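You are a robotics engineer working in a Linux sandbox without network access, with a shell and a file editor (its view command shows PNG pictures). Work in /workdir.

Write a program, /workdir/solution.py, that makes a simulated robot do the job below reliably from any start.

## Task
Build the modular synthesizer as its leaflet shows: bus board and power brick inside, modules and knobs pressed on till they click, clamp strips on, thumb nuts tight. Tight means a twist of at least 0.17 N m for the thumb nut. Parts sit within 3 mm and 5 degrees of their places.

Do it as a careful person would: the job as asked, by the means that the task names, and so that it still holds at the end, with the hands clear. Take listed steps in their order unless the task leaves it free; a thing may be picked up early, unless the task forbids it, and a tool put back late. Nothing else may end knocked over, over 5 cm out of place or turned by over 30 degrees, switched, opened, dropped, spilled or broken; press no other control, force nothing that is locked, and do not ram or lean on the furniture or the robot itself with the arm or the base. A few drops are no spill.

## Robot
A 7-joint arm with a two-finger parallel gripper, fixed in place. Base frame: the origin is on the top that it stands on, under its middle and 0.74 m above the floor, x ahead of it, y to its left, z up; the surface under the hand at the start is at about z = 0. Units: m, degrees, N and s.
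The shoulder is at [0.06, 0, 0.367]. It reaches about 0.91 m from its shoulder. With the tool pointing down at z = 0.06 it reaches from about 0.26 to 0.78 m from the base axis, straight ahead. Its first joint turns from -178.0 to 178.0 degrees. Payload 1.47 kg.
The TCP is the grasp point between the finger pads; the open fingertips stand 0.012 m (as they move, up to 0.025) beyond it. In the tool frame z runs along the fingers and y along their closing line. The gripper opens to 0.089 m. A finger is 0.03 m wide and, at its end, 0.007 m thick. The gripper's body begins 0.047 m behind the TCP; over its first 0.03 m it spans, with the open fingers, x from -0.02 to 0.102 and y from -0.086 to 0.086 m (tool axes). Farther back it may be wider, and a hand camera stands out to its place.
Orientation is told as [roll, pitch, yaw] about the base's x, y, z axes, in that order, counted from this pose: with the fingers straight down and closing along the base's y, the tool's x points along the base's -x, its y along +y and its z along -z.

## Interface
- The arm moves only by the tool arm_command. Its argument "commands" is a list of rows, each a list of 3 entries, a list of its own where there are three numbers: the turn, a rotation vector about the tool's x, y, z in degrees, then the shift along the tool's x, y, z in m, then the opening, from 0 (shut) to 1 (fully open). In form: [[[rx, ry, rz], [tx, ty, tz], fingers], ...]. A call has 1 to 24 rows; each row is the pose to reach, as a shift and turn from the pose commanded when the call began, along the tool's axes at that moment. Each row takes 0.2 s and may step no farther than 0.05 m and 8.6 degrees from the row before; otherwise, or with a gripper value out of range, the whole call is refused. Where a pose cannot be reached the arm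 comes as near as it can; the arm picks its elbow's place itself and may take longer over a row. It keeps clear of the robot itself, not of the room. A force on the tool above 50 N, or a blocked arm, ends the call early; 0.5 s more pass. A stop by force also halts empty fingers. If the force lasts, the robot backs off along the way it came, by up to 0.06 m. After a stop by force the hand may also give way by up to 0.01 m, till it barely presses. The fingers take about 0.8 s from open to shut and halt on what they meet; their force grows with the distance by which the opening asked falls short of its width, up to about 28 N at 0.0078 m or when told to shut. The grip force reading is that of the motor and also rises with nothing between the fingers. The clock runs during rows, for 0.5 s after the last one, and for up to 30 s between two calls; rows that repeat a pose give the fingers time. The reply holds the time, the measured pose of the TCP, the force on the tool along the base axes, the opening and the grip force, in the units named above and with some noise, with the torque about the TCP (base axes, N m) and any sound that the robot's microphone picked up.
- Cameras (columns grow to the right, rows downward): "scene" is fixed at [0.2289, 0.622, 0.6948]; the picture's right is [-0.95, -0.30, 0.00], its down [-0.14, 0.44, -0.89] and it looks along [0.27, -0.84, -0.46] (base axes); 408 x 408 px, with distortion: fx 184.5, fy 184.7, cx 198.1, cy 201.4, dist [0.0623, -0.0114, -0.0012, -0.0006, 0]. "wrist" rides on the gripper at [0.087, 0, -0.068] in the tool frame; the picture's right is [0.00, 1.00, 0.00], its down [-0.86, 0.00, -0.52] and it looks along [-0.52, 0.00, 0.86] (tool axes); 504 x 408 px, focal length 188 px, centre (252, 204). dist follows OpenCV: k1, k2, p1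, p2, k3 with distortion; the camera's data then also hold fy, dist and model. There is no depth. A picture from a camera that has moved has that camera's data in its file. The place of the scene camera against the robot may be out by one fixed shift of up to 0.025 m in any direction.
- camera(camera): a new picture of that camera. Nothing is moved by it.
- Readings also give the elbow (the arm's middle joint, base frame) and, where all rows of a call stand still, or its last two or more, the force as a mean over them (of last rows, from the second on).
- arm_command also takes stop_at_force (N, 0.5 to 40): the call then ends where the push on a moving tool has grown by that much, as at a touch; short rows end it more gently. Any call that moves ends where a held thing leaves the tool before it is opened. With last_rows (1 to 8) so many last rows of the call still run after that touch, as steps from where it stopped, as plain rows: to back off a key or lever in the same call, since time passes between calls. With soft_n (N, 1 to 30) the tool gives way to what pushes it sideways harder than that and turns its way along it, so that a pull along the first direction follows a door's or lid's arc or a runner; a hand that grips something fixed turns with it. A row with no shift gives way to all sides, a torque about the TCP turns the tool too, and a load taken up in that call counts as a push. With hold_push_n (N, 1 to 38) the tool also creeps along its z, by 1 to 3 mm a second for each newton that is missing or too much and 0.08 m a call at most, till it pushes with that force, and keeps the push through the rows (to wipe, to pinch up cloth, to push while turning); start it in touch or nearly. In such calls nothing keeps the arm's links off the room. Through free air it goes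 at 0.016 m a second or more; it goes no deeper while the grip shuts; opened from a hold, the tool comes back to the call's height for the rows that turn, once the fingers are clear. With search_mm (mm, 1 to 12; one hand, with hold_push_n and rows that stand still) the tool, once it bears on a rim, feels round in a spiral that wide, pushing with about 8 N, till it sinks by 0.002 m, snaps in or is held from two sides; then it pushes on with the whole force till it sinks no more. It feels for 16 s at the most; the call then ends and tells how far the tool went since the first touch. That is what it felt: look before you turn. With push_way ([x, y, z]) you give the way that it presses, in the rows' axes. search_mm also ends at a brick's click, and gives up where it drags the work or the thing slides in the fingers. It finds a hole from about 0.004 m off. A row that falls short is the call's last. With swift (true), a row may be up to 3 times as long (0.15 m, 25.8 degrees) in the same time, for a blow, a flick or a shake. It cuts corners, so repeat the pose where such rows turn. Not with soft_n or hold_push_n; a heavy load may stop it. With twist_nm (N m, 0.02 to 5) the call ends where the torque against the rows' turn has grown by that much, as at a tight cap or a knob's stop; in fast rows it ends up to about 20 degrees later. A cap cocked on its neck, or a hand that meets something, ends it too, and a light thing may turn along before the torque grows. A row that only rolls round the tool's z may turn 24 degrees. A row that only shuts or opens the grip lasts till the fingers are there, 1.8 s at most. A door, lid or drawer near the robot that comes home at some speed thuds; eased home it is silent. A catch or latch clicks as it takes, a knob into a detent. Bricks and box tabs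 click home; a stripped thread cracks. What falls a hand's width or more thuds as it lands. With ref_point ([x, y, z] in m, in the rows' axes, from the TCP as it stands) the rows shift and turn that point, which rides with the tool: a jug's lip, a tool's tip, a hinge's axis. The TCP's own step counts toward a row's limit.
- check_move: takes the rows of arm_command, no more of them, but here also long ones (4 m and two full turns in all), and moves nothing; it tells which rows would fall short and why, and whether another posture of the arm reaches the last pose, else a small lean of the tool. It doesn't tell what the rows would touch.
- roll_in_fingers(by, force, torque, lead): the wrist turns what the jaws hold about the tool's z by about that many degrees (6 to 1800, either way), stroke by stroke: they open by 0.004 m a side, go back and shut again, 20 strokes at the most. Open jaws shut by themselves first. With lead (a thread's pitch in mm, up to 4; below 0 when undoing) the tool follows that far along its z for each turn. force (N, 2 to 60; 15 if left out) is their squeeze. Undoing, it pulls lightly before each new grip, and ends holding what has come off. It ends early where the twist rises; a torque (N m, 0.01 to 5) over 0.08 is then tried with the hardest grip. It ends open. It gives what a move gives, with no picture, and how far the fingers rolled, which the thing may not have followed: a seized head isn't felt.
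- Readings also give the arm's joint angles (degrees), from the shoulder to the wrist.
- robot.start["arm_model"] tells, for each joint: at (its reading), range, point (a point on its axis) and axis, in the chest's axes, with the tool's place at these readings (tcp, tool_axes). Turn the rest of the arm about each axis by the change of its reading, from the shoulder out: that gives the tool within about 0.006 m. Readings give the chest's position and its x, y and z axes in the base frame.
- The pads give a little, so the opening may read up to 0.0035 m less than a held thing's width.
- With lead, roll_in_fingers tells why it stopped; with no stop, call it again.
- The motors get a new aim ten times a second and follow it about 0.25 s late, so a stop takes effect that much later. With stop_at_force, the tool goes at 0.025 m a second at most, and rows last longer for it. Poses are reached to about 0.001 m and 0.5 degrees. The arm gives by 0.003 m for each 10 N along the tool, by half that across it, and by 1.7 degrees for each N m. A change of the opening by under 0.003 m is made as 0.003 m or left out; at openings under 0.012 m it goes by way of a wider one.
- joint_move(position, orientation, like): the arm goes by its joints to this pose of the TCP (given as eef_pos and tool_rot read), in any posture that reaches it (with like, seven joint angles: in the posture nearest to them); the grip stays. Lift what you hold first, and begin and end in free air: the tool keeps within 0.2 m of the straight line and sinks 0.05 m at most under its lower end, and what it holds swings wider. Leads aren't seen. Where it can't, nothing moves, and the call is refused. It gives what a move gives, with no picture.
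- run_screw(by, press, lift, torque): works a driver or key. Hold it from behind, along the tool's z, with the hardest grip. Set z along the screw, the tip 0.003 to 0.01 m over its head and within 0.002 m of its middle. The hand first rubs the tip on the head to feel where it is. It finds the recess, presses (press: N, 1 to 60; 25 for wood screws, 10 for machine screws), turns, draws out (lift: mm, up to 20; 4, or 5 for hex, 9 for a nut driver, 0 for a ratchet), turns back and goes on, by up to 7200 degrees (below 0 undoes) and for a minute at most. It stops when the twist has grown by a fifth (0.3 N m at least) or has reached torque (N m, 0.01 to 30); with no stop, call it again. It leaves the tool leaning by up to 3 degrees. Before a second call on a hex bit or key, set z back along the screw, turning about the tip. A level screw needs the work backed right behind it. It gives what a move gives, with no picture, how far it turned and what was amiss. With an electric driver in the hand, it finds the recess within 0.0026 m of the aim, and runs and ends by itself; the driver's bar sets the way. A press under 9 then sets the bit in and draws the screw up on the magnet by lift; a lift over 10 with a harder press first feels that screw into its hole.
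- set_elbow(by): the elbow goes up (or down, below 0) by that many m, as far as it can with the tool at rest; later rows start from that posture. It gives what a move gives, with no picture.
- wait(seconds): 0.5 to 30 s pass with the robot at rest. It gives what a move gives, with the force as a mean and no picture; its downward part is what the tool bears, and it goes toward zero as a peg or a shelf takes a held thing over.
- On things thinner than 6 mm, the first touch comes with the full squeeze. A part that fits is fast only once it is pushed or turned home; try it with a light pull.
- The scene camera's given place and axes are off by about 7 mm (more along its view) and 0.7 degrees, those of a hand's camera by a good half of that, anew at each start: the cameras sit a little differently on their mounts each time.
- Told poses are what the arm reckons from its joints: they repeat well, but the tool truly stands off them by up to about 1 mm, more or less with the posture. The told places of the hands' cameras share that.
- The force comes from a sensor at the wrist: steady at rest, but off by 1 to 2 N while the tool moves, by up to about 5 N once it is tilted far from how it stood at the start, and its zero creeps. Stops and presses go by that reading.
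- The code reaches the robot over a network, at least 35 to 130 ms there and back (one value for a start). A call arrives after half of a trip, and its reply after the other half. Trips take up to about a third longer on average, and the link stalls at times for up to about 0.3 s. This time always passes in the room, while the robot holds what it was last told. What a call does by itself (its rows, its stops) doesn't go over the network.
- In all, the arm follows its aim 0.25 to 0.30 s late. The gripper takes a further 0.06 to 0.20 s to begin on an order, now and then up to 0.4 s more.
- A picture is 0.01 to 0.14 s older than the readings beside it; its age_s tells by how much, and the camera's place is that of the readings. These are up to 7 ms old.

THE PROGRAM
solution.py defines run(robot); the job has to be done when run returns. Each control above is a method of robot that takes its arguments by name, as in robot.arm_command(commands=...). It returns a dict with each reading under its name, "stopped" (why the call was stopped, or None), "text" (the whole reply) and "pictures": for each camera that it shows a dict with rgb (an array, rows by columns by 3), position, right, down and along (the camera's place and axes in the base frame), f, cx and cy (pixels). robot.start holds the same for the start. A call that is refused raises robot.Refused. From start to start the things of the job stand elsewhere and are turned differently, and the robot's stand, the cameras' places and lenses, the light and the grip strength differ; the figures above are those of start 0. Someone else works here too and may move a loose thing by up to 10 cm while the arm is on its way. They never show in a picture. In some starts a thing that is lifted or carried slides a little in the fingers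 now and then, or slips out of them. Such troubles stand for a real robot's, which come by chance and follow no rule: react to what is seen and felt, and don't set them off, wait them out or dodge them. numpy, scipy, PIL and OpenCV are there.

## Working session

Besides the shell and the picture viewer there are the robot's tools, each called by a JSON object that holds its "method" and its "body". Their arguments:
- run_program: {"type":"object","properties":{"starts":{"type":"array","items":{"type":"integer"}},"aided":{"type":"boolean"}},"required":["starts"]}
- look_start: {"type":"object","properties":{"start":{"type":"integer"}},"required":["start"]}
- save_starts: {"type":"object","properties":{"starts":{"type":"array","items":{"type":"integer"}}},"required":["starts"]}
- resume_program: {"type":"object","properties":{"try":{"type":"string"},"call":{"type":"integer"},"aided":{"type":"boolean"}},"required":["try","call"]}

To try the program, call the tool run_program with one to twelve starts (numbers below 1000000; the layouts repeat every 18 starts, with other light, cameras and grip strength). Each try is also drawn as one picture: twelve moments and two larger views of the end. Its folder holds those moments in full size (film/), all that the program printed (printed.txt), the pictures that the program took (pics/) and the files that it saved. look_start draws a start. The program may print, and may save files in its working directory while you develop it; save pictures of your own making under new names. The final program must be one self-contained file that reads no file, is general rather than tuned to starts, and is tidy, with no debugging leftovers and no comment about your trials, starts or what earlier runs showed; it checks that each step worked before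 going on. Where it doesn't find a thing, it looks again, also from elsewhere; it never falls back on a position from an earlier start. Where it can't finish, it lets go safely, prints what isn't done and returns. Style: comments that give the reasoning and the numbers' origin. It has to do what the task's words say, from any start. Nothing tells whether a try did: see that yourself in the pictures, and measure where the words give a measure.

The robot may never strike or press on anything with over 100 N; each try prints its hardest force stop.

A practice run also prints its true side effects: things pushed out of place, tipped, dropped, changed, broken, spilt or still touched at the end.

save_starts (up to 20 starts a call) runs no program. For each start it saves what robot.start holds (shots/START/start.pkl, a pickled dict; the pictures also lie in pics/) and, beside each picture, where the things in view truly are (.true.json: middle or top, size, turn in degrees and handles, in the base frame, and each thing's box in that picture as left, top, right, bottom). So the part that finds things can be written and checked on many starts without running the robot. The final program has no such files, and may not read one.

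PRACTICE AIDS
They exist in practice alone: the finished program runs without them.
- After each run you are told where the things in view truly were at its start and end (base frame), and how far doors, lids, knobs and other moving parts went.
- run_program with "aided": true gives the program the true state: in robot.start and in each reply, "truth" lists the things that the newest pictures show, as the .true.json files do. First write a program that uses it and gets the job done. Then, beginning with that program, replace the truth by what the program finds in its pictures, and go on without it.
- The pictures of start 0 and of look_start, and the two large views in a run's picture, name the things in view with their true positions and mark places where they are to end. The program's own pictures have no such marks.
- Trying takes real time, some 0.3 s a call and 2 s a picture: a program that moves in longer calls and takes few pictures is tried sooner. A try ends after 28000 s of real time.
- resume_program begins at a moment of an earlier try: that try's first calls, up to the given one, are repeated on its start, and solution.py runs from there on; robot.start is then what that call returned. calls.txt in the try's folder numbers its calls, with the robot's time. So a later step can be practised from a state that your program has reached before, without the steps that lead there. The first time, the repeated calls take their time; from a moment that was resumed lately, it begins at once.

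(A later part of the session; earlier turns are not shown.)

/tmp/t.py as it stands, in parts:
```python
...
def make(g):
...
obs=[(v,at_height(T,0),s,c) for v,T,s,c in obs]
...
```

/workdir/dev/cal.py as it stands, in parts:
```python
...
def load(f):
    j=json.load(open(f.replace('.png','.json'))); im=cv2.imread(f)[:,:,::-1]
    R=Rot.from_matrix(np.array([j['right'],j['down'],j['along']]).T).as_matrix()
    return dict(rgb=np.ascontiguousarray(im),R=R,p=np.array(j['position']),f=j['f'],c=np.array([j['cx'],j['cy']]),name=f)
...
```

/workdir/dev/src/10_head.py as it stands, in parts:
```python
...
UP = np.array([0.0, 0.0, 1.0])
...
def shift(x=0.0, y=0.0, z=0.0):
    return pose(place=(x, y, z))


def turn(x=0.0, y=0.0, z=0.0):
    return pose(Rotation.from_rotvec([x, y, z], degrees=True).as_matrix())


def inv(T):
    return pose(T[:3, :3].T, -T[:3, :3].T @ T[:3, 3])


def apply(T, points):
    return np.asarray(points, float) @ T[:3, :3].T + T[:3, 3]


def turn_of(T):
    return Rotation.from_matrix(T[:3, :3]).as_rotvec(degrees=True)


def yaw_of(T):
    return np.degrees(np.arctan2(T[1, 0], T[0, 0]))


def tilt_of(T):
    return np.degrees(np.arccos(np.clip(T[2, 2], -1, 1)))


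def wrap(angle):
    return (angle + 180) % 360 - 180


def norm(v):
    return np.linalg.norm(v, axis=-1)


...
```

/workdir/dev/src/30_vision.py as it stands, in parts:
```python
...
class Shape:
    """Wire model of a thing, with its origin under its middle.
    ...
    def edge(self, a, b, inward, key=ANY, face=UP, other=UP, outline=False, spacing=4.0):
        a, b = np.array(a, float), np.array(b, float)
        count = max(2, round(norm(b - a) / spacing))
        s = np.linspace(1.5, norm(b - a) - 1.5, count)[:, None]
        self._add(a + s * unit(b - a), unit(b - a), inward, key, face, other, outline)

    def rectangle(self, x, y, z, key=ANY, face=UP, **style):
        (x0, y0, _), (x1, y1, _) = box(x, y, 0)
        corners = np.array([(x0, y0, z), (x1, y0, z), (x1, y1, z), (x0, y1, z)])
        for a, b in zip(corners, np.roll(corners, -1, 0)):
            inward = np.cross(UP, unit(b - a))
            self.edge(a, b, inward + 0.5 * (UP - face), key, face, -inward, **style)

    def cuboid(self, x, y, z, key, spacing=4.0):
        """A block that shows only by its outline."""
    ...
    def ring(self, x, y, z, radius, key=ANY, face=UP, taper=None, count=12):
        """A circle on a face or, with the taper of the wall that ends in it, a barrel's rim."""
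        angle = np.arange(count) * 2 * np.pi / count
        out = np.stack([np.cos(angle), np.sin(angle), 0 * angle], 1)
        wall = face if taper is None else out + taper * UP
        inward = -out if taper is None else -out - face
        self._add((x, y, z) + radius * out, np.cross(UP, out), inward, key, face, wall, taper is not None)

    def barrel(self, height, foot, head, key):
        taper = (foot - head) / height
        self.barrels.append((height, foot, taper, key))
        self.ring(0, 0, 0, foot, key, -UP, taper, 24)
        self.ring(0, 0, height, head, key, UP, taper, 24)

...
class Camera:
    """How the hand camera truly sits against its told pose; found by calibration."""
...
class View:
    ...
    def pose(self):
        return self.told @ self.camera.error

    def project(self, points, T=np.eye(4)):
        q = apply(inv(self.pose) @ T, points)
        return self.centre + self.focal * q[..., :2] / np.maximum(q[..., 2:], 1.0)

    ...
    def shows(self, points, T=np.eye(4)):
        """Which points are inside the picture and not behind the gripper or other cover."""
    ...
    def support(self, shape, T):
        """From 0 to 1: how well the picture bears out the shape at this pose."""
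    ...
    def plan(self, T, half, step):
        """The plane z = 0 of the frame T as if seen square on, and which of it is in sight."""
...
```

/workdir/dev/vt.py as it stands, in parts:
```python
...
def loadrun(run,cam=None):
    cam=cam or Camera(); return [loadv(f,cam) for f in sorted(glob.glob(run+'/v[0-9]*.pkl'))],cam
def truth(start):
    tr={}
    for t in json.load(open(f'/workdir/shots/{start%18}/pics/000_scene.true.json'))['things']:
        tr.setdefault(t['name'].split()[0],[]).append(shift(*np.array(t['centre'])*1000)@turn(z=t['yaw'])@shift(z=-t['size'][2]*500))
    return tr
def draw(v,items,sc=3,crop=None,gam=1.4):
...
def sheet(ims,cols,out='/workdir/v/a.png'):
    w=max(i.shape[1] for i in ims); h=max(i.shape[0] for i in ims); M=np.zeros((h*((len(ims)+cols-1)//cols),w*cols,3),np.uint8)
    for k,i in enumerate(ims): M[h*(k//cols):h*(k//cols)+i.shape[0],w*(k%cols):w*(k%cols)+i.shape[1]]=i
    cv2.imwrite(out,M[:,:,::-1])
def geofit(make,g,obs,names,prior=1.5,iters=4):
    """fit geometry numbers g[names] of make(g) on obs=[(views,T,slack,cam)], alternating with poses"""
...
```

View /workdir/v/a.png

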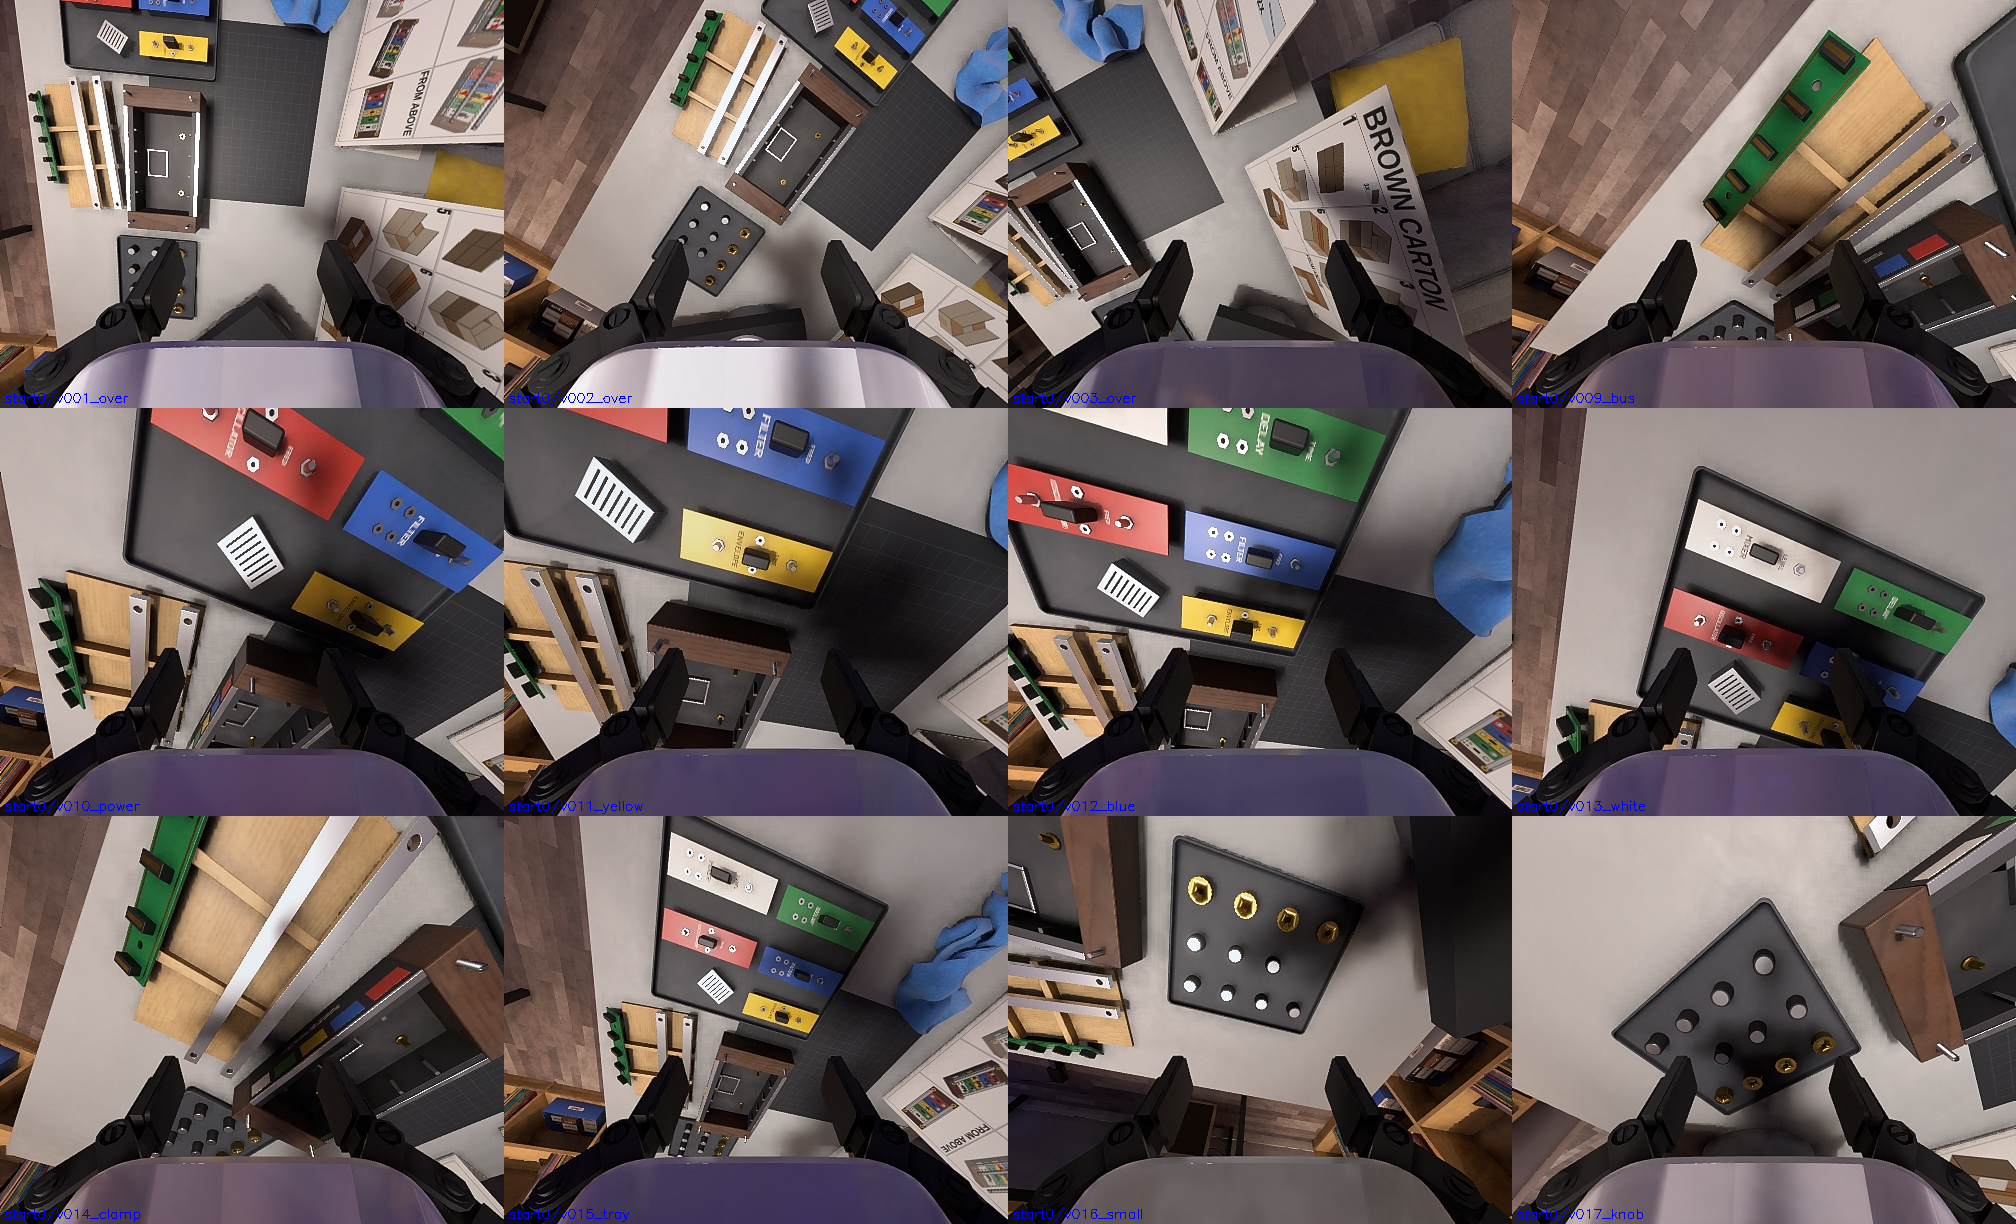

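```bash
cd /workdir; cat > /tmp/l.py <<'E'
exec(open('/workdir/dev/vt.py').read())
for s in range(18):
    th={}
    for f in ('scene','wrist'):
        for t in json.load(open(f'shots/{s}/pics/000_{f}.true.json'))['things']:
            th[(t['name'],tuple(t['centre']))]=t
    th=list(th.values()); c=[t for t in th if 'case' in t['name']][0]; C=shift(*np.array(c['centre'])*1000)@turn(z=c['yaw']); C[2,3]=0
    o=f"{s} C{C[:2,3].round().astype(int)} {c['yaw']:.0f} |"
    for t in th:
        n=t['name'].split()[0]
        if n in('bus','power','yellow','white','clamp') or t['tilt']>2:
            p=apply(inv(C),np.array(t['centre'])*1000).round().astype(int)
            o+=f" {n[:3]}({p[0]},{p[1]},{p[2]}) {wrap(t['yaw']-c['yaw']):.0f}"+(f" T{t['tilt']}" if t['tilt'] else '')
    print(o)
for s in (0,1):
  th={}
  for f in ('scene','wrist'):
        for t in json.load(open(f'shots/{s}/pics/000_{f}.true.json'))['things']:
            th[(t['name'],tuple(t['centre']))]=t
  th=list(th.values()); c=[t for t in th if 'case' in t['name']][0]; C=shift(*np.array(c['centre'])*1000)@turn(z=c['yaw']); C[2,3]=0
  print([(t['name'][:3],)+tuple(int(x) for x in apply(inv(C),np.array(t['centre'])*1000).round()[:2]) for t in th])
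E
python3 /tmp/l.py
```

```text
0 C[ 474 -163] 135 | bus(-27,-264,16) -173 T32 pow(-228,-107,13) 59 cla(-19,-170,22) 7 cla(-25,-124,22) 7 yel(-221,11,26) 0 whi(-373,-131,26) 0
1 C[ 474 -163] 135 | bus(-91,-262,20) -17 T8 pow(-221,-130,13) 0 cla(-13,-195,22) -1 cla(-13,-148,22) -1 yel(-221,11,26) 0 whi(-373,-131,26) 0
2 C[ 440 -121] 134 | bus(-30,-252,22) -17 T21 pow(-243,-128,13) -6 cla(-17,-167,22) -3 cla(-15,-120,22) -3 yel(-228,12,26) -6 whi(-395,-112,26) -6
3 C[ 474 -163] 135 | bus(-11,-223,25) -3 pow(-231,-156,13) -15 cla(-8,-168,22) -3 cla(-6,-121,22) -3 yel(-221,11,26) 0 whi(-373,-131,26) 0
4 C[ 220 -350] 90 | bus(-86,-240,17) -17 T7 pow(-237,-126,13) -79 cla(22,-184,22) -3 cla(24,-137,22) -3 yel(-217,175,22) 109 whi(-379,-137,26) -3
5 C[ 474 -163] 135 | bus(155,-238,16) 171 T6 pow(-203,-182,13) 112 cla(14,-188,22) 8 cla(8,-141,22) 8 yel(-211,2,26) 0 whi(-363,-141,26) 0
6 C[ 470 -155] 136 | bus(-18,-247,25) 7 pow(-239,-142,13) 65 cla(-25,-192,22) 7 cla(-30,-146,22) 7 yel(-229,18,26) -1 whi(-383,-121,26) -1
7 C[ 220 -350] 90 | bus(-20,-244,25) -3 pow(-221,-130,13) 0 cla(-18,-189,22) -3 cla(-16,-142,22) -3 yel(-221,11,26) 0 whi(-373,-131,26) 0
8 C[ 220 -400] 90 | bus(86,-252,12) 21 T6 pow(-220,-139,13) 0 cla(-14,-169,22) 1 cla(-15,-122,22) 1 yel(-208,6,26) 12 whi(-372,-139,26) 0
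9 C[ 474 -155] 137 | bus(5,-235,25) 4 pow(-211,-105,13) 83 cla(0,-180,22) 4 cla(-4,-134,22) 4 yel(-226,25,26) -2 whi(-382,-112,26) -2
10 C[ 226 -339] 92 | bus(-1,-250,25) -7 pow(-252,-121,13) 6 cla(-6,-179,22) -2 cla(-5,-132,22) -2 yel(-231,25,26) -2 whi(-388,-112,26) -2
11 C[ 467 -150] 136 | bus(-3,-204,25) -1 pow(-238,-148,13) 86 cla(-2,-149,22) -1 cla(-1,-103,22) -1 yel(-234,20,26) -1 whi(-389,-120,26) -1
12 C[ 220 -350] 90 | bus(-124,-289,10) -7 T9 pow(-197,-103,13) -90 cla(-2,-186,22) 4 cla(-5,-139,22) 4 yel(-247,133,22) 84 whi(-373,-131,26) 0
13 C[ 474 -163] 135 | bus(-23,-266,15) 178 T27 pow(-230,-142,13) -73 cla(-8,-170,22) -2 cla(-7,-123,22) -2 yel(-221,11,26) 0 whi(-373,-131,26) 0
14 C[ 220 -350] 90 | bus(-70,-268,19) 175 T44 pow(-231,-172,13) 43 cla(-23,-181,22) 2 cla(-25,-134,22) 2 yel(-221,11,26) 0 whi(-373,-131,26) 0
15 C[ 474 -163] 135 | bus(-148,-230,16) -176 T6 pow(-206,-112,13) 54 cla(-20,-177,22) 4 cla(-23,-129,22) 4 yel(-212,27,26) -3 whi(-373,-131,26) 0
16 C[ 474 -163] 135 | bus(17,-240,25) -4 pow(-221,-130,13) 0 cla(21,-186,22) -4 cla(24,-139,22) -4 yel(-221,11,26) 0 whi(-373,-131,26) 0
17 C[ 474 -163] 135 | bus(15,-241,25) 0 pow(-217,-170,13) -53 cla(15,-186,22) 0 cla(15,-139,22) 0 yel(-221,11,26) 0 whi(-373,-131,26) 0
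[('syn', 0, 0), ('bus', -27, -264), ('pow', -228, -107), ('cla', -19, -170), ('cla', -25, -124), ('red', -296, -131), ('blu', -296, 11), ('yel', -221, 11), ('whi', -373, -131), ('gre', -373, 11), ('thu', 209, 25), ('thu', 258, 25), ('thu', 309, 25), ('thu', 359, 25), ('enc', 209, -86), ('enc', 259, -85)]
[('syn', 0, 0), ('bus', -91, -262), ('pow', -221, -130), ('cla', -13, -195), ('cla', -13, -148), ('red', -296, -131), ('blu', -296, 11), ('yel', -221, 11), ('whi', -373, -131), ('gre', -373, 11), ('thu', 216, 29), ('thu', 266, 28), ('thu', 316, 28), ('thu', 366, 28), ('enc', 215, -81), ('enc', 265, -81)]
```

```bash
cd /workdir; grep -n "def run" -A75 runs/006_start7/solution.py | tail -60; cat runs/006_start7/printed.txt | cut -c1-220 | tail -40
```

```text
199:def run(robot):
200-    import pickle
201-    robot.start['arm_model']=robot.start.get('arm_model') or pickle.load(open('/workdir/shots/7/start.pkl','rb'))['arm_model']
202-    a=Arm(robot); C=shift(220,-350)@turn(z=90); cam=lambda: robot.camera(camera='wrist')
203-    a.opening=0; a.line(at_height(a.tool,160)); a.grip(0)
204-    # scatter test with a tracked commanded pose
205-    cmd=a.tool.copy(); base=a.tool.copy()
206-    def go(poses,**o):
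207-        nonlocal cmd
208-        rows=[[turn_of(inv(cmd)@T).tolist(),((inv(cmd)@T)[:3,3]*MM).tolist(),0.0] for T in poses]
209-        a._read(robot.arm_command(commands=rows,**o)); cmd=poses[-1]
210-        print('  off',a.tool[:3,3]-cmd[:3,3],turn_of(a.tool@inv(cmd)))
211-    print('still'); [go([cmd]*2) for k in range(2)]
212-    for d in (0.05,0.2,1,10):
213-        print('step',d)
214-        for k in range(4): go([shift(z=d*(1 if k<2 else -1))@cmd]*2)
215-    print('wait'); a._read(robot.wait(seconds=2)); print('  off',a.tool[:3,3]-cmd[:3,3],turn_of(a.tool@inv(cmd)))
216-    print('with hold rows'); 
217-    for k in range(4): go([shift(x=20*(-1)**k)@cmd]*8)
218-    print('with stop'); 
219-    for k in range(4): go([shift(z=10*(-1)**k)@cmd],stop_at_force=5)
220-    print('creep'); 
221-    for k in range(2): go([cmd]*2,hold_push_n=3); say('creep',a,C); cmd=at_height(cmd,a.tool[2,3]); go([at_height(cmd,170)]*2,swift=True)
222-    T=hand(C@shift(0,33,70),-90,0,0); a.line(shift(z=6)@T); a.line(shift(z=-5)@T,step=1,stop_at_force=3); say('knobtop',a,C)
223-    for f in (10,15,20,25,30,35,38):
224-        a._send([a.tool]*6,hold_push_n=f); say(f'push {f}',a,C)
225-        if 'heard' in a.reply: break
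226-    a.line(shift(z=6)@T); a.line(shift(z=-5)@T,step=1,stop_at_force=3); say('knobtop',a,C)
227-    a.line(at_height(T,120)); cam()
228-    for x,y in ((0,0),(-40.6,0)):
229-        T=hand(C@shift(x,y,72),-90,0,0); a.line(shift(z=8)@T); a.line(shift(z=-5)@T,step=1,stop_at_force=3); say('tabtop',a,C); a.line(at_height(T,120))
230-    pick(a,hand(shift(409,-367.6,18)@turn(z=87.4),180,1.5,16),36,'strip')
231-    T=hand(C@shift(0,-58.5,48),180,1.5,16); over(a,T); fine(a,shift(z=26)@T); cam()
232-    a.line(shift(z=-5)@T,step=2,stop_at_force=4); say('strip set',a,C); cam()
233-    a.grip(22); say('open',a,C); a.line(at_height(T,150)); cam()
234-    pick(a,hand(shift(195,-142,4)@turn(z=90),-90,3,24),32,'nut')
235-    T=hand(C@shift(123,-58.5,56),-90,3,24); over(a,T); fine(a,shift(z=18)@T); cam()
236-    a.line(shift(z=-5)@T,step=2,stop_at_force=4); say('nut set',a,C); cam()
237-    for k in range(8):
238-        a._read(robot.roll_in_fingers(by=360,torque=0.22,lead=1.0)); say('roll',a,C); cam(); print([(t['centre'],t['yaw']) for t in a.reply['truth'] if t['centre'][2]>0.055])
239-        if a.reply['stopped'] or a.reply['fingers rolled']<350: break
240-    a.opening=40; a.line(at_height(a.tool,150)); cam()
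  off [-0.1  0.2 -2.1] [0. 0. 0.]
creep 222.1 [ -0.3  33.3 157.9] tip 133.6 [0.0, 0.0, 180.0] F [0.1, 0.2, 0.2] M [-0.04, 0.03, 0.0] w 0.0 20.1 mean force: [0.08, 0.1, 0.19]
  off [-0.2  0.3  0.3] [0. 0. 0.]
  off [-0.2  0.2 -2.2] [0. 0. 0.]
creep 224.1 [ -0.3  33.4 167.8] tip 143.5 [0.0, 0.0, 180.0] F [-0.1, -0.1, 0.2] M [0.02, 0.0, 0.0] w 0.0 20.0 mean force: [-0.01, 0.03, 0.09]
  off [-0.1 -0.2  0. ] [0. 0. 0.]
knobtop 228.6 [ 0.1 33.  94.2] tip 69.9 [0.0, 0.0, 180.0] F [0.1, 0.2, 0.2] M [-0.02, 0.03, 0.0] w 0.0 21.6 stopped in row 8: the force on the tool changed by as much as was asked; the commanded pose now lies on the row'
push 10 230.4 [-1.  32.5 93.9] tip 69.6 [0.1, 0.0, 180.0] F [-0.9, 2.8, 10.2] M [0.05, 0.01, 0.0] w 0.0 22.4 mean force: [-0.8, 2.6, 9.89]
push 15 232.3 [-1.1 32.5 93.8] tip 69.5 [0.1, 0.0, 180.0] F [-1.7, 4.5, 15.4] M [0.12, 0.03, 0.0] w 0.0 22.1 mean force: [-1.47, 4.4, 14.86]
push 20 234.1 [-1.3 32.5 93.7] tip 69.4 [0.0, 0.0, 179.9] F [-2.3, 6.2, 20.3] M [0.19, 0.06, -0.01] w 0.0 22.5 mean force: [-2.12, 6.08, 19.76]
push 25 235.9 [-0.8 32.8 92.7] tip 68.4 [0.0, 0.0, 179.9] F [-3.1, 8.8, 26.0] M [0.21, 0.09, -0.01] w 0.0 22.1 mean force: [-2.83, 8.26, 24.43] | heard: snap
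knobtop 237.8 [ 0.5 33.1 93.2] tip 68.9 [0.3, 0.0, 180.0] F [0.0, 0.1, 0.6] M [-0.05, 0.0, 0.0] w 0.0 20.3 stopped in row 2: the force on the tool changed by as much as was asked; the commanded pose now lies on the row's
tabtop 242.6 [-0.5  0.2 96. ] tip 71.7 [-0.2, -0.1, 179.8] F [0.0, 0.2, 0.6] M [-0.02, -0.01, 0.0] w 0.0 20.0 stopped in row 11: the force on the tool changed by as much as was asked; the commanded pose now lies on the r
tabtop 247.1 [-40.6  -0.6  96. ] tip 71.7 [0.1, 0.0, 179.8] F [-0.3, 0.2, 0.4] M [0.0, -0.02, 0.01] w 0.0 20.6 stopped in row 11: the force on the tool changed by as much as was asked; the commanded pose now lies on the 
  fine strip [-0.1   1.   -0.29] [-0.1  0.  -0.1]
  fine strip [ 0.2  -0.2  -0.09] [ 0.3 -0.2 -0.1]
  fine strip [-0.7   0.    0.11] [-0.1  0.1  0.5]
strip down 258.1 [ 408.9 -367.8   44.4] tip 20.1 [0.1, 0.1, 87.2] F [0.1, 0.0, 0.3] M [-0.01, 0.02, 0.0] w 36.0 0.1 
strip shut 259.6 [ 408.9 -367.7   44.4] tip 19.4 [0.1, 0.1, 87.2] F [0.3, 0.2, 0.3] M [-0.05, 0.02, 0.01] w 15.9 28.2 mean force: [0.14, 0.12, 0.4]
strip up 261.2 [ 408.1 -367.6  169.8] tip 144.8 [-0.2, -0.6, 87.3] F [-0.1, 0.3, -1.2] M [-0.03, 0.01, 0.01] w 15.9 27.9 
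strip set 271.6 [ -0.2 -58.6  75.9] tip 50.9 [0.1, 0.2, 89.8] F [-0.1, 0.2, 0.8] M [0.09, 0.02, 0.0] w 15.9 27.9 stopped in row 15: the force on the tool changed by as much as was asked; the commanded pose now lies on th
open 272.9 [ -0.2 -59.7  76.1] tip 51.1 [-0.1, 0.2, 89.9] F [2.0, 1.5, 0.7] M [-0.02, -0.03, -0.03] w 22.0 0.0 mean force: [1.44, 0.71, 0.46]
Traceback (most recent call last):
  File "solution.py", line 234, in run
    pick(a,hand(shift(195,-142,4)@turn(z=90),-90,3,24),32,'nut')
    ~~~~^^^^^^^^^^^^^^^^^^^^^^^^^^^^^^^^^^^^^^^^^^^^^^^^^^^^^^^^
  File "solution.py", line 196, in pick
    a.opening=op; a.line(at_height(a.tool,170)); over(a,T); fine(a,shift(z=30)@T,tag); a.robot.camera(camera='wrist')
                                                 ~~~~^^^^^
  File "solution.py", line 187, in over
    a.swing(at_height(T,z))
    ~~~~~~~^^^^^^^^^^^^^^^^
  File "solution.py", line 176, in swing
    orientation=angles.tolist(), like=q.tolist()))
                                      ^^^^^^^^
AttributeError: 'NoneType' object has no attribute 'tolist'
```

```bash
cd /workdir; cat > /tmp/t2.py <<'E'
src=open('/tmp/t.py').read().split("g=dict(")[0]; exec(src)
g=dict(xi=102.8,xo=139.6,y=72.2,top=50,wi=56,ry=72.6,wz=48,ri=65.2,rz=50,fx=102.4,fz=9,px=61,py=26,pz=12,pr=6.6,sx=122,sy=58,sz=68,sr=2.8,bx=25.5,by=18.5,bw=3.1,bc=-26,bz=13.8)
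S=make(g); obs=[]; old=pickle.load(open('dev/cal007.pkl','rb'))
for s in (0,2,8,14):
    V,cam=loadrun(f'runs/007_start{s}'); C=truth(s)['synthesizer'][0]; cam.error=old[s][0]
    T=fit(V[:8],S,C,(20,20,.01,.01,.01,5),3,cam)
    obs.append((V[3:8],T,(20,20,.01,.01,.01,5),cam))
g=geofit(make,g,obs,list(g),iters=5); print(g)
S=make(g)
for (v,T,_,c),s in zip(obs,(0,2,8,14)): print(c.error[:3,3],turn_of(c.error),T[:3,3],yaw_of(T),truth(s)['synthesizer'][0][:3,3],[round(x.support(S,T),2) for x in v])
pickle.dump({s:(o[3].error,o[1]) for s,o in zip((0,2,8,14),obs)},open('dev/cal007.pkl','wb'))
ims=[]
for k,s in enumerate((0,2,8,14)):
    V,cam=loadrun(f'runs/007_start{s}',obs[k][3]); tr=truth(s)
    for n,i in (('red',11),('blue',11),('yellow',10),('green',12),('white',12)):
        im,seen,_=V[i].plan(tr[n][0]@shift(z=22),(24,68),0.3); ims.append(im[::-1].astype(np.uint8))
sheet(ims,10)
E
python3 /tmp/t2.py
```

```text
{'xi': 102.83, 'xo': 139.54, 'y': 72.21, 'top': 49.8, 'wi': 56.02, 'ry': 72.56, 'wz': 48.07, 'ri': 65.14, 'rz': 50.02, 'fx': 102.35, 'fz': 9.61, 'px': 61.08, 'py': 25.98, 'pz': 11.72, 'pr': 6.79, 'sx': 121.88, 'sy': 57.88, 'sz': 68.2, 'sr': 2.16, 'bx': 25.59, 'by': 18.64, 'bw': 2.9, 'bc': -26.14, 'bz': 14.12}
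[ -0.12  -0.17 -10.04] [ 0.34  0.33 -0.58] [ 474.07 -162.49   -0.02] 135.29817759883537 [ 474. -163.    0.] [np.float64(0.89), np.float64(0.94), np.float64(0.95), np.float64(0.94), np.float64(0.93)]
[ 4.12 -1.75 -2.67] [-0.16  0.06 -0.09] [ 440.47 -120.75   -0.02] 134.60210697470777 [ 440. -121.    0.] [np.float64(0.91), np.float64(0.94), np.float64(0.93), np.float64(0.94), np.float64(0.92)]
[-1.16  3.93 -5.86] [ 0.33 -0.07  0.27] [ 220.58 -400.43   -0.01] 90.11997110858708 [ 220. -400.    0.] [np.float64(0.91), np.float64(0.93), np.float64(0.94), np.float64(0.95), np.float64(0.92)]
[-5.2  -3.   -1.86] [ 0.32 -0.26 -0.2 ] [ 220.13 -351.55   -0.01] 90.12412150787272 [ 220. -350.    0.] [np.float64(0.84), np.float64(0.85), np.float64(0.87), np.float64(0.85), np.float64(0.85)]
```

View /workdir/v/a.png

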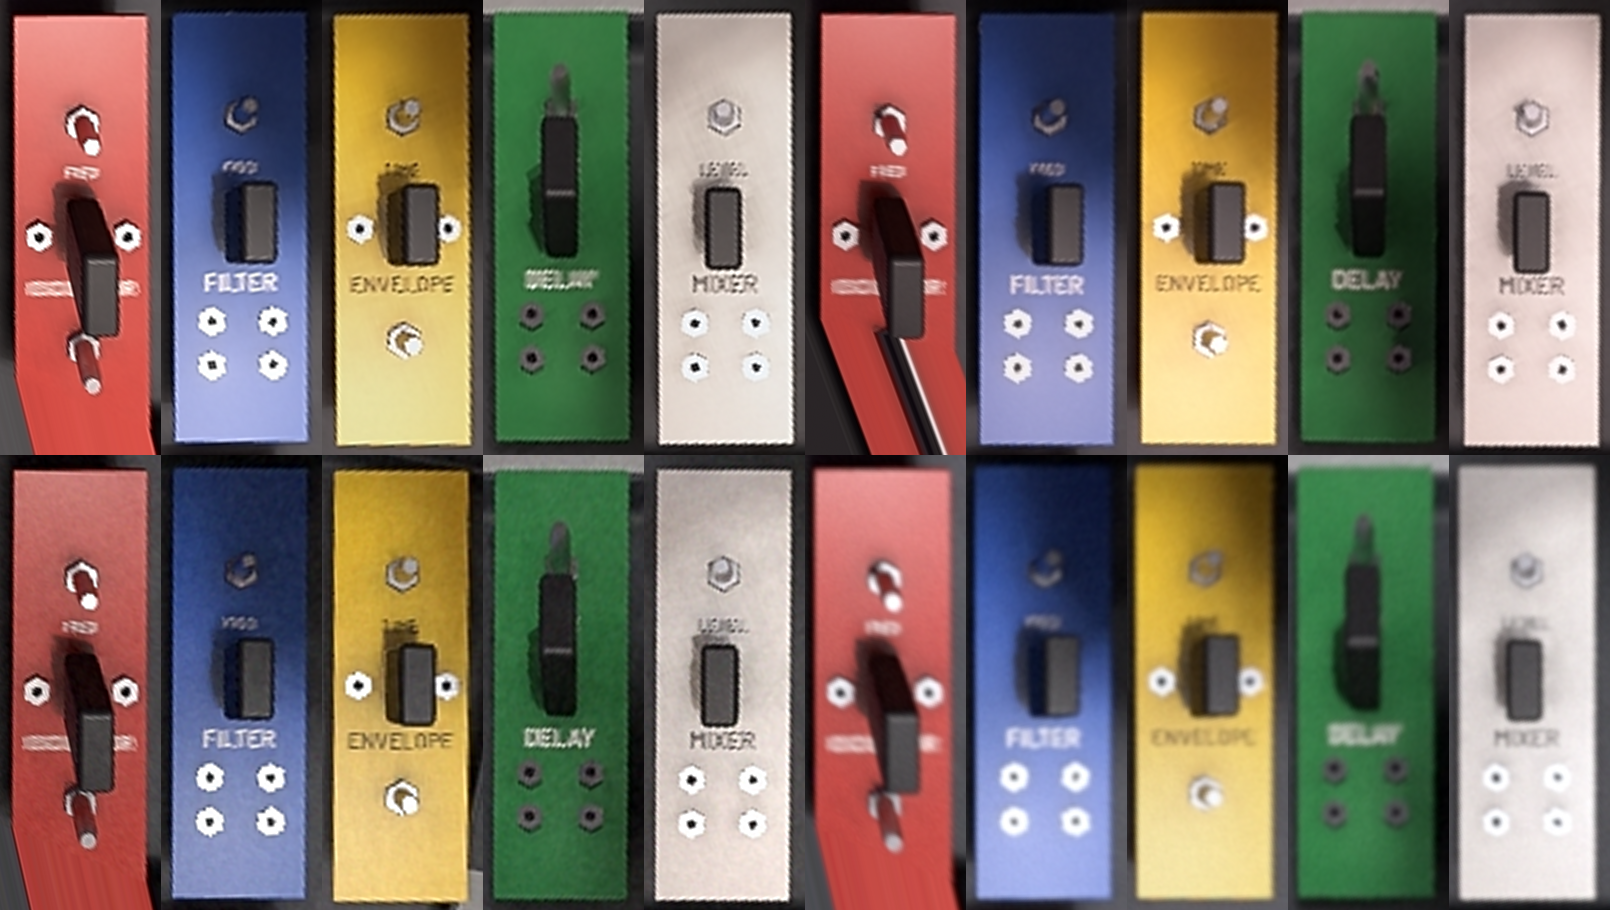

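```bash
cd /workdir; cat > /tmp/t3.py <<'E'
exec(open('/workdir/dev/vt.py').read())
cal=pickle.load(open('dev/cal007.pkl','rb')); ims=[]
def crop(v,p,half,sc):
    c=v.project(np.array(p,float)); im=cv2.getRectSubPix((255*(v.image/255)**(1/1.4)).astype(np.uint8),(2*half,2*half),tuple(map(float,c))); return cv2.resize(im,(400,400),interpolation=cv2.INTER_CUBIC)
for s in (2,8,14):
    cam=Camera(); cam.error=cal[s][0]; V,_=loadrun(f'runs/007_start{s}',cam); tr=truth(s)
    ims+=[crop(V[8],tr['bus'][0][:3,3],110,2),crop(V[9],tr['power'][0][:3,3]+9*UP,50,4),crop(V[13],apply(tr['clamp'][0],[70,0,4]),100,2),crop(V[16],tr['encoder'][0][:3,3]+9*UP,50,4),crop(V[17],tr['thumb'][0][:3,3]+7*UP,50,4)]
sheet(ims,5)
E
python3 /tmp/t3.py
```

```text
(no output)
```

View /workdir/v/a.png

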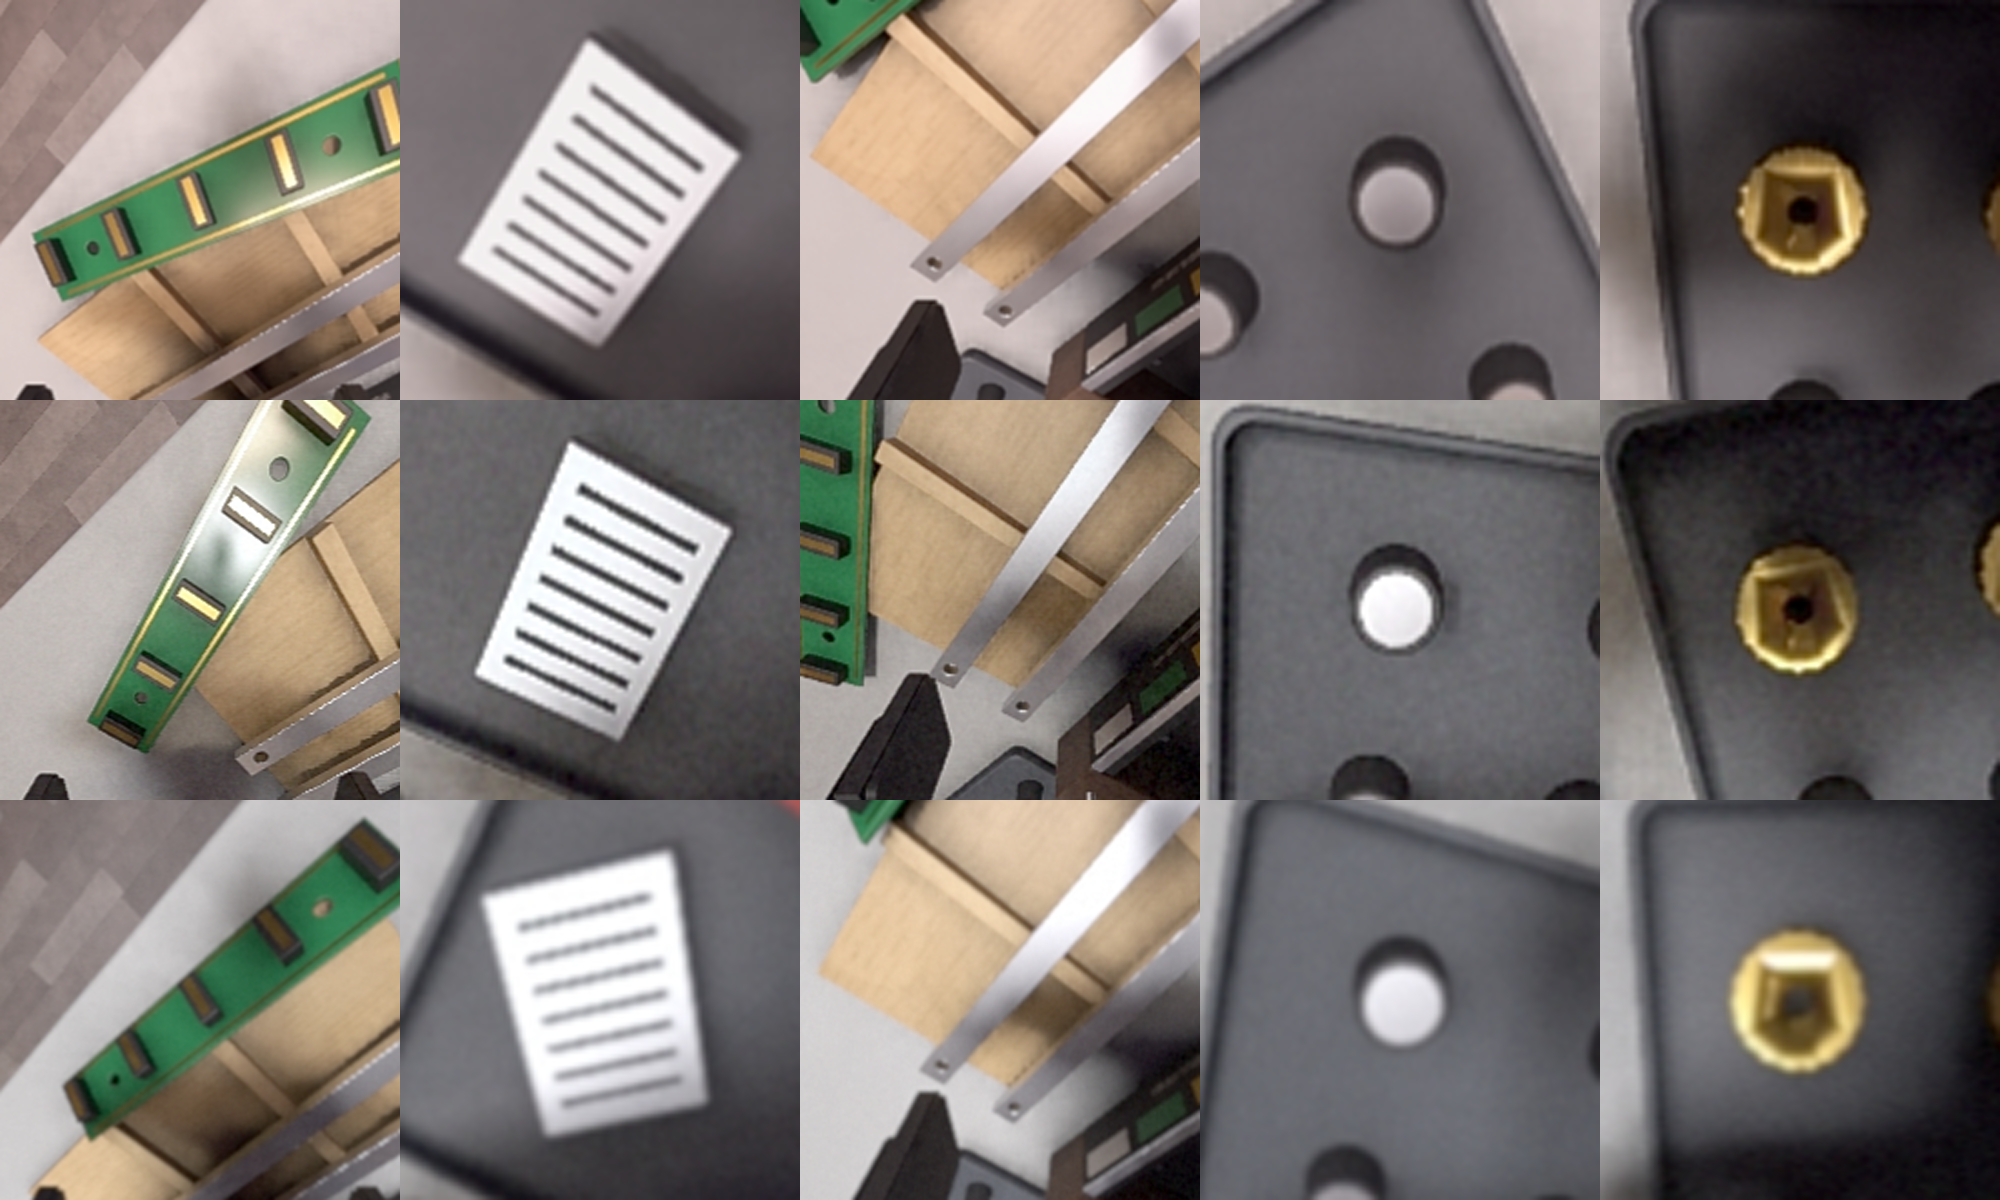

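```bash
cd /workdir; cat > /tmp/t4.py <<'E'
exec(open('/workdir/dev/vt.py').read())
cal=pickle.load(open('dev/cal007.pkl','rb'))
def bus(g):
    S=Shape(3,180); S.cuboid(g['x'],g['y'],(0,g['t']),GREENER)
    for k in range(-2,3):
        x=k*g['p']; S.blocks.append(box((x-g['hx'],x+g['hx']),g['hy'],(g['t'],g['hz'])))
        S.rectangle((x-g['gx'],x+g['gx']),g['gy'],g['gz'],BRIGHTER)
        S.cuboid((x-g['hx'],x+g['hx']),g['hy'],(g['t'],g['hz']),tuple(-np.array(GREENER)))
    for s in (-1,1): S.ring(s*g['ox'],0,g['t'],g['or'],tuple(-np.array(GREENER)),count=8)
    return S
def brick(g):
    S=Shape(18,180); S.rectangle(g['x'],g['y'],g['z'],BRIGHTER,spacing=3)
    for k in range(-3,4):
        for s in (-1,1): S.edge((k*g['p']+s*g['w'],-g['l'],g['z']),(k*g['p']+s*g['w'],g['l'],g['z']),(-s,0,0),DARKER,spacing=6)
    return S
def module(g):
    S=Shape(22,180); S.rectangle(g['x'],g['y'],g['z']); S.cuboid(g['tx'],g['ty'],(g['z'],g['tz']),DARKER,3); return S
def strip(g):
    S=Shape(8,180); S.rectangle(g['x'],g['y'],g['z'])
    for s in (-1,1): S.ring(s*g['hx'],0,g['z'],g['hr'],DARKER)
    return S
def knob(g):
    S=Shape(17,0); S.barrel(g['h'],g['foot'],g['head'],DARKER); S.ring(0,0,g['cz'],g['cr'],BRIGHTER,count=24); return S
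def nut(g):
    S=Shape(14,0); S.barrel(g['h'],g['foot'],g['head'],GOLDEN); S.ring(0,0,g['cz'],g['cr'],DARKER,count=10); return S
jobs=dict(bus=(bus,dict(x=92.5,y=20,t=3,p=40.64,hx=5,hy=11.5,hz=13,gx=2,gy=10,gz=13.1,ox=61),['bus'],(5,5,5,30,10,5)),
 brick=(brick,dict(x=25,y=18,z=18,p=6,w=0.8,l=12),['power'],(5,5,.05,.05,.05,5)),
 module=(module,dict(x=20,y=64.2,z=22,tx=5,ty=10,tz=44),['red','blue','yellow','green','white'],(5,5,.05,.05,.05,5)),
 strip=(strip,dict(x=134,y=8,z=8,hx=122,hr=4),['clamp'],(5,5,.05,.05,.05,5)),
 knob=(knob,dict(h=16,foot=10,head=9,cz=17,cr=7.5),['encoder'],(5,5,.05,.05,.05,.05)),
 nut=(nut,dict(h=14,foot=12,head=12,cz=14,cr=3),['thumb'],(5,5,.05,.05,.05,.05)))
jobs['bus'][1]['or']=3.5
D={}
for s in (0,2,8,14):
    cam=Camera(); cam.error=cal[s][0]; D[s]=loadrun(f'runs/007_start{s}',cam)[0]
ims=[]
for name,(mk,g,keys,slack) in jobs.items():
    S=mk(g); obs=[]
    for s in D:
        tr=truth(s)
        for k in keys:
            for T in tr.get(k,[]):
                vs=[v for v in D[s] if norm(v.pose[:3,3]-T[:3,3])<270 and v.shows(apply(T,[[0,0,10],[12,0,10],[-12,0,10]])).all() and not (v.tag=='cal' and name in('knob','nut'))]
                if not vs: continue
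                if name=='bus':
                    c=T@shift(z=6.5); cands=[fit(vs,S,c@turn(x=a)@shift(z=-6.5),slack,5) for a in (-40,-20,0,20,40)]
                    sc=[np.mean([v.support(S,t) for v in vs]) for t in cands]; T=cands[np.argmax(sc)]; print(np.round(sc,2),tilt_of(T))
                obs.append((vs,T,slack,None))
    t0=[o[1] for o in obs]
    g=geofit(mk,g,obs,list(g),iters=4); S=mk(g); print(name,len(obs),g)
    print('  off',np.round([norm((o[1]-t)[:3,3]) for o,t in zip(obs,t0)],1)); print('  sup',np.round([np.mean([v.support(S,o[1]) for v in o[0]]) for o in obs],2))
    for o in (obs[0],obs[-1]):
        v=min(o[0],key=lambda v:norm(v.pose[:3,3]-o[1][:3,3])); ims.append(draw(v,[(S,o[1])],2 if name in('bus','strip','module') else 6,(420,420)))
sheet(ims,4)
E
time python3 /tmp/t4.py
```

```text
[0.77 0.77 0.77 0.38 0.4 ] 34.23363381123443
[0.29 0.36 0.7  0.7  0.55] 24.183038741456727
[0.45 0.46 0.67 0.67 0.48] 7.02220422069753
[0.4  0.37 0.36 0.24 0.23] 45.93549786431411
bus 4 {'x': 92.05, 'y': 19.87, 't': 1.42, 'p': 40.53, 'hx': 4.91, 'hy': 11.0, 'hz': 11.72, 'gx': 2.13, 'gy': 10.14, 'gz': 12.69, 'ox': 60.53, 'or': 3.3}
  off [1.2 1.  1.  1.3]
  sup [0.8  0.78 0.73 0.42]
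brick 4 {'x': 24.49, 'y': 17.49, 'z': 18.61, 'p': 6.0, 'w': 0.89, 'l': 12.0}
  off [0.7 1.  1.  1.3]
  sup [0.87 0.96 0.96 0.95]
module 20 {'x': 19.98, 'y': 64.34, 'z': 22.64, 'tx': 4.5, 'ty': 10.39, 'tz': 44.18}
  off [0.5 0.8 0.8 0.4 0.4 0.5 0.9 0.4 0.4 1.1 0.7 0.9 1.3 1.3 0.9 1.2 1.3 1.4 1.2 0.9]
  sup [0.84 0.91 0.94 0.93 0.99 0.93 0.95 0.94 0.95 0.99 0.95 0.98 0.96 0.97 0.99 0.9  0.91 0.86 0.87 0.95]
strip 8 {'x': 133.91, 'y': 7.88, 'z': 8.29, 'hx': 121.92, 'hr': 3.81}
  off [0.6 0.6 0.5 0.6 0.8 0.9 1.4 1. ]
  sup [0.96 0.92 0.93 0.91 0.96 0.94 0.84 0.84]
knob 8 {'h': 17.39, 'foot': 10.12, 'head': 9.65, 'cz': 17.47, 'cr': 7.5}
  off [0.3 0.7 1.2 1.2 1.  1.  0.9 0.6]
  sup [0.98 0.98 0.95 0.92 0.97 0.94 0.74 0.71]
nut 16 {'h': 13.29, 'foot': 11.28, 'head': 12.25, 'cz': 14.63, 'cr': 3.0}
  off [0.6 0.6 0.4 2.3 1.2 1.  0.3 1.9 0.3 0.5 1.4 1.6 1.2 1.  0.6 0.2]
  sup [0.68 0.57 0.68 0.76 0.66 0.58 0.68 0.71 0.67 0.71 0.76 0.66 0.6  0.63 0.68 0.66]
real	0m20.388s
user	0m19.349s
sys	0m0.747s
```

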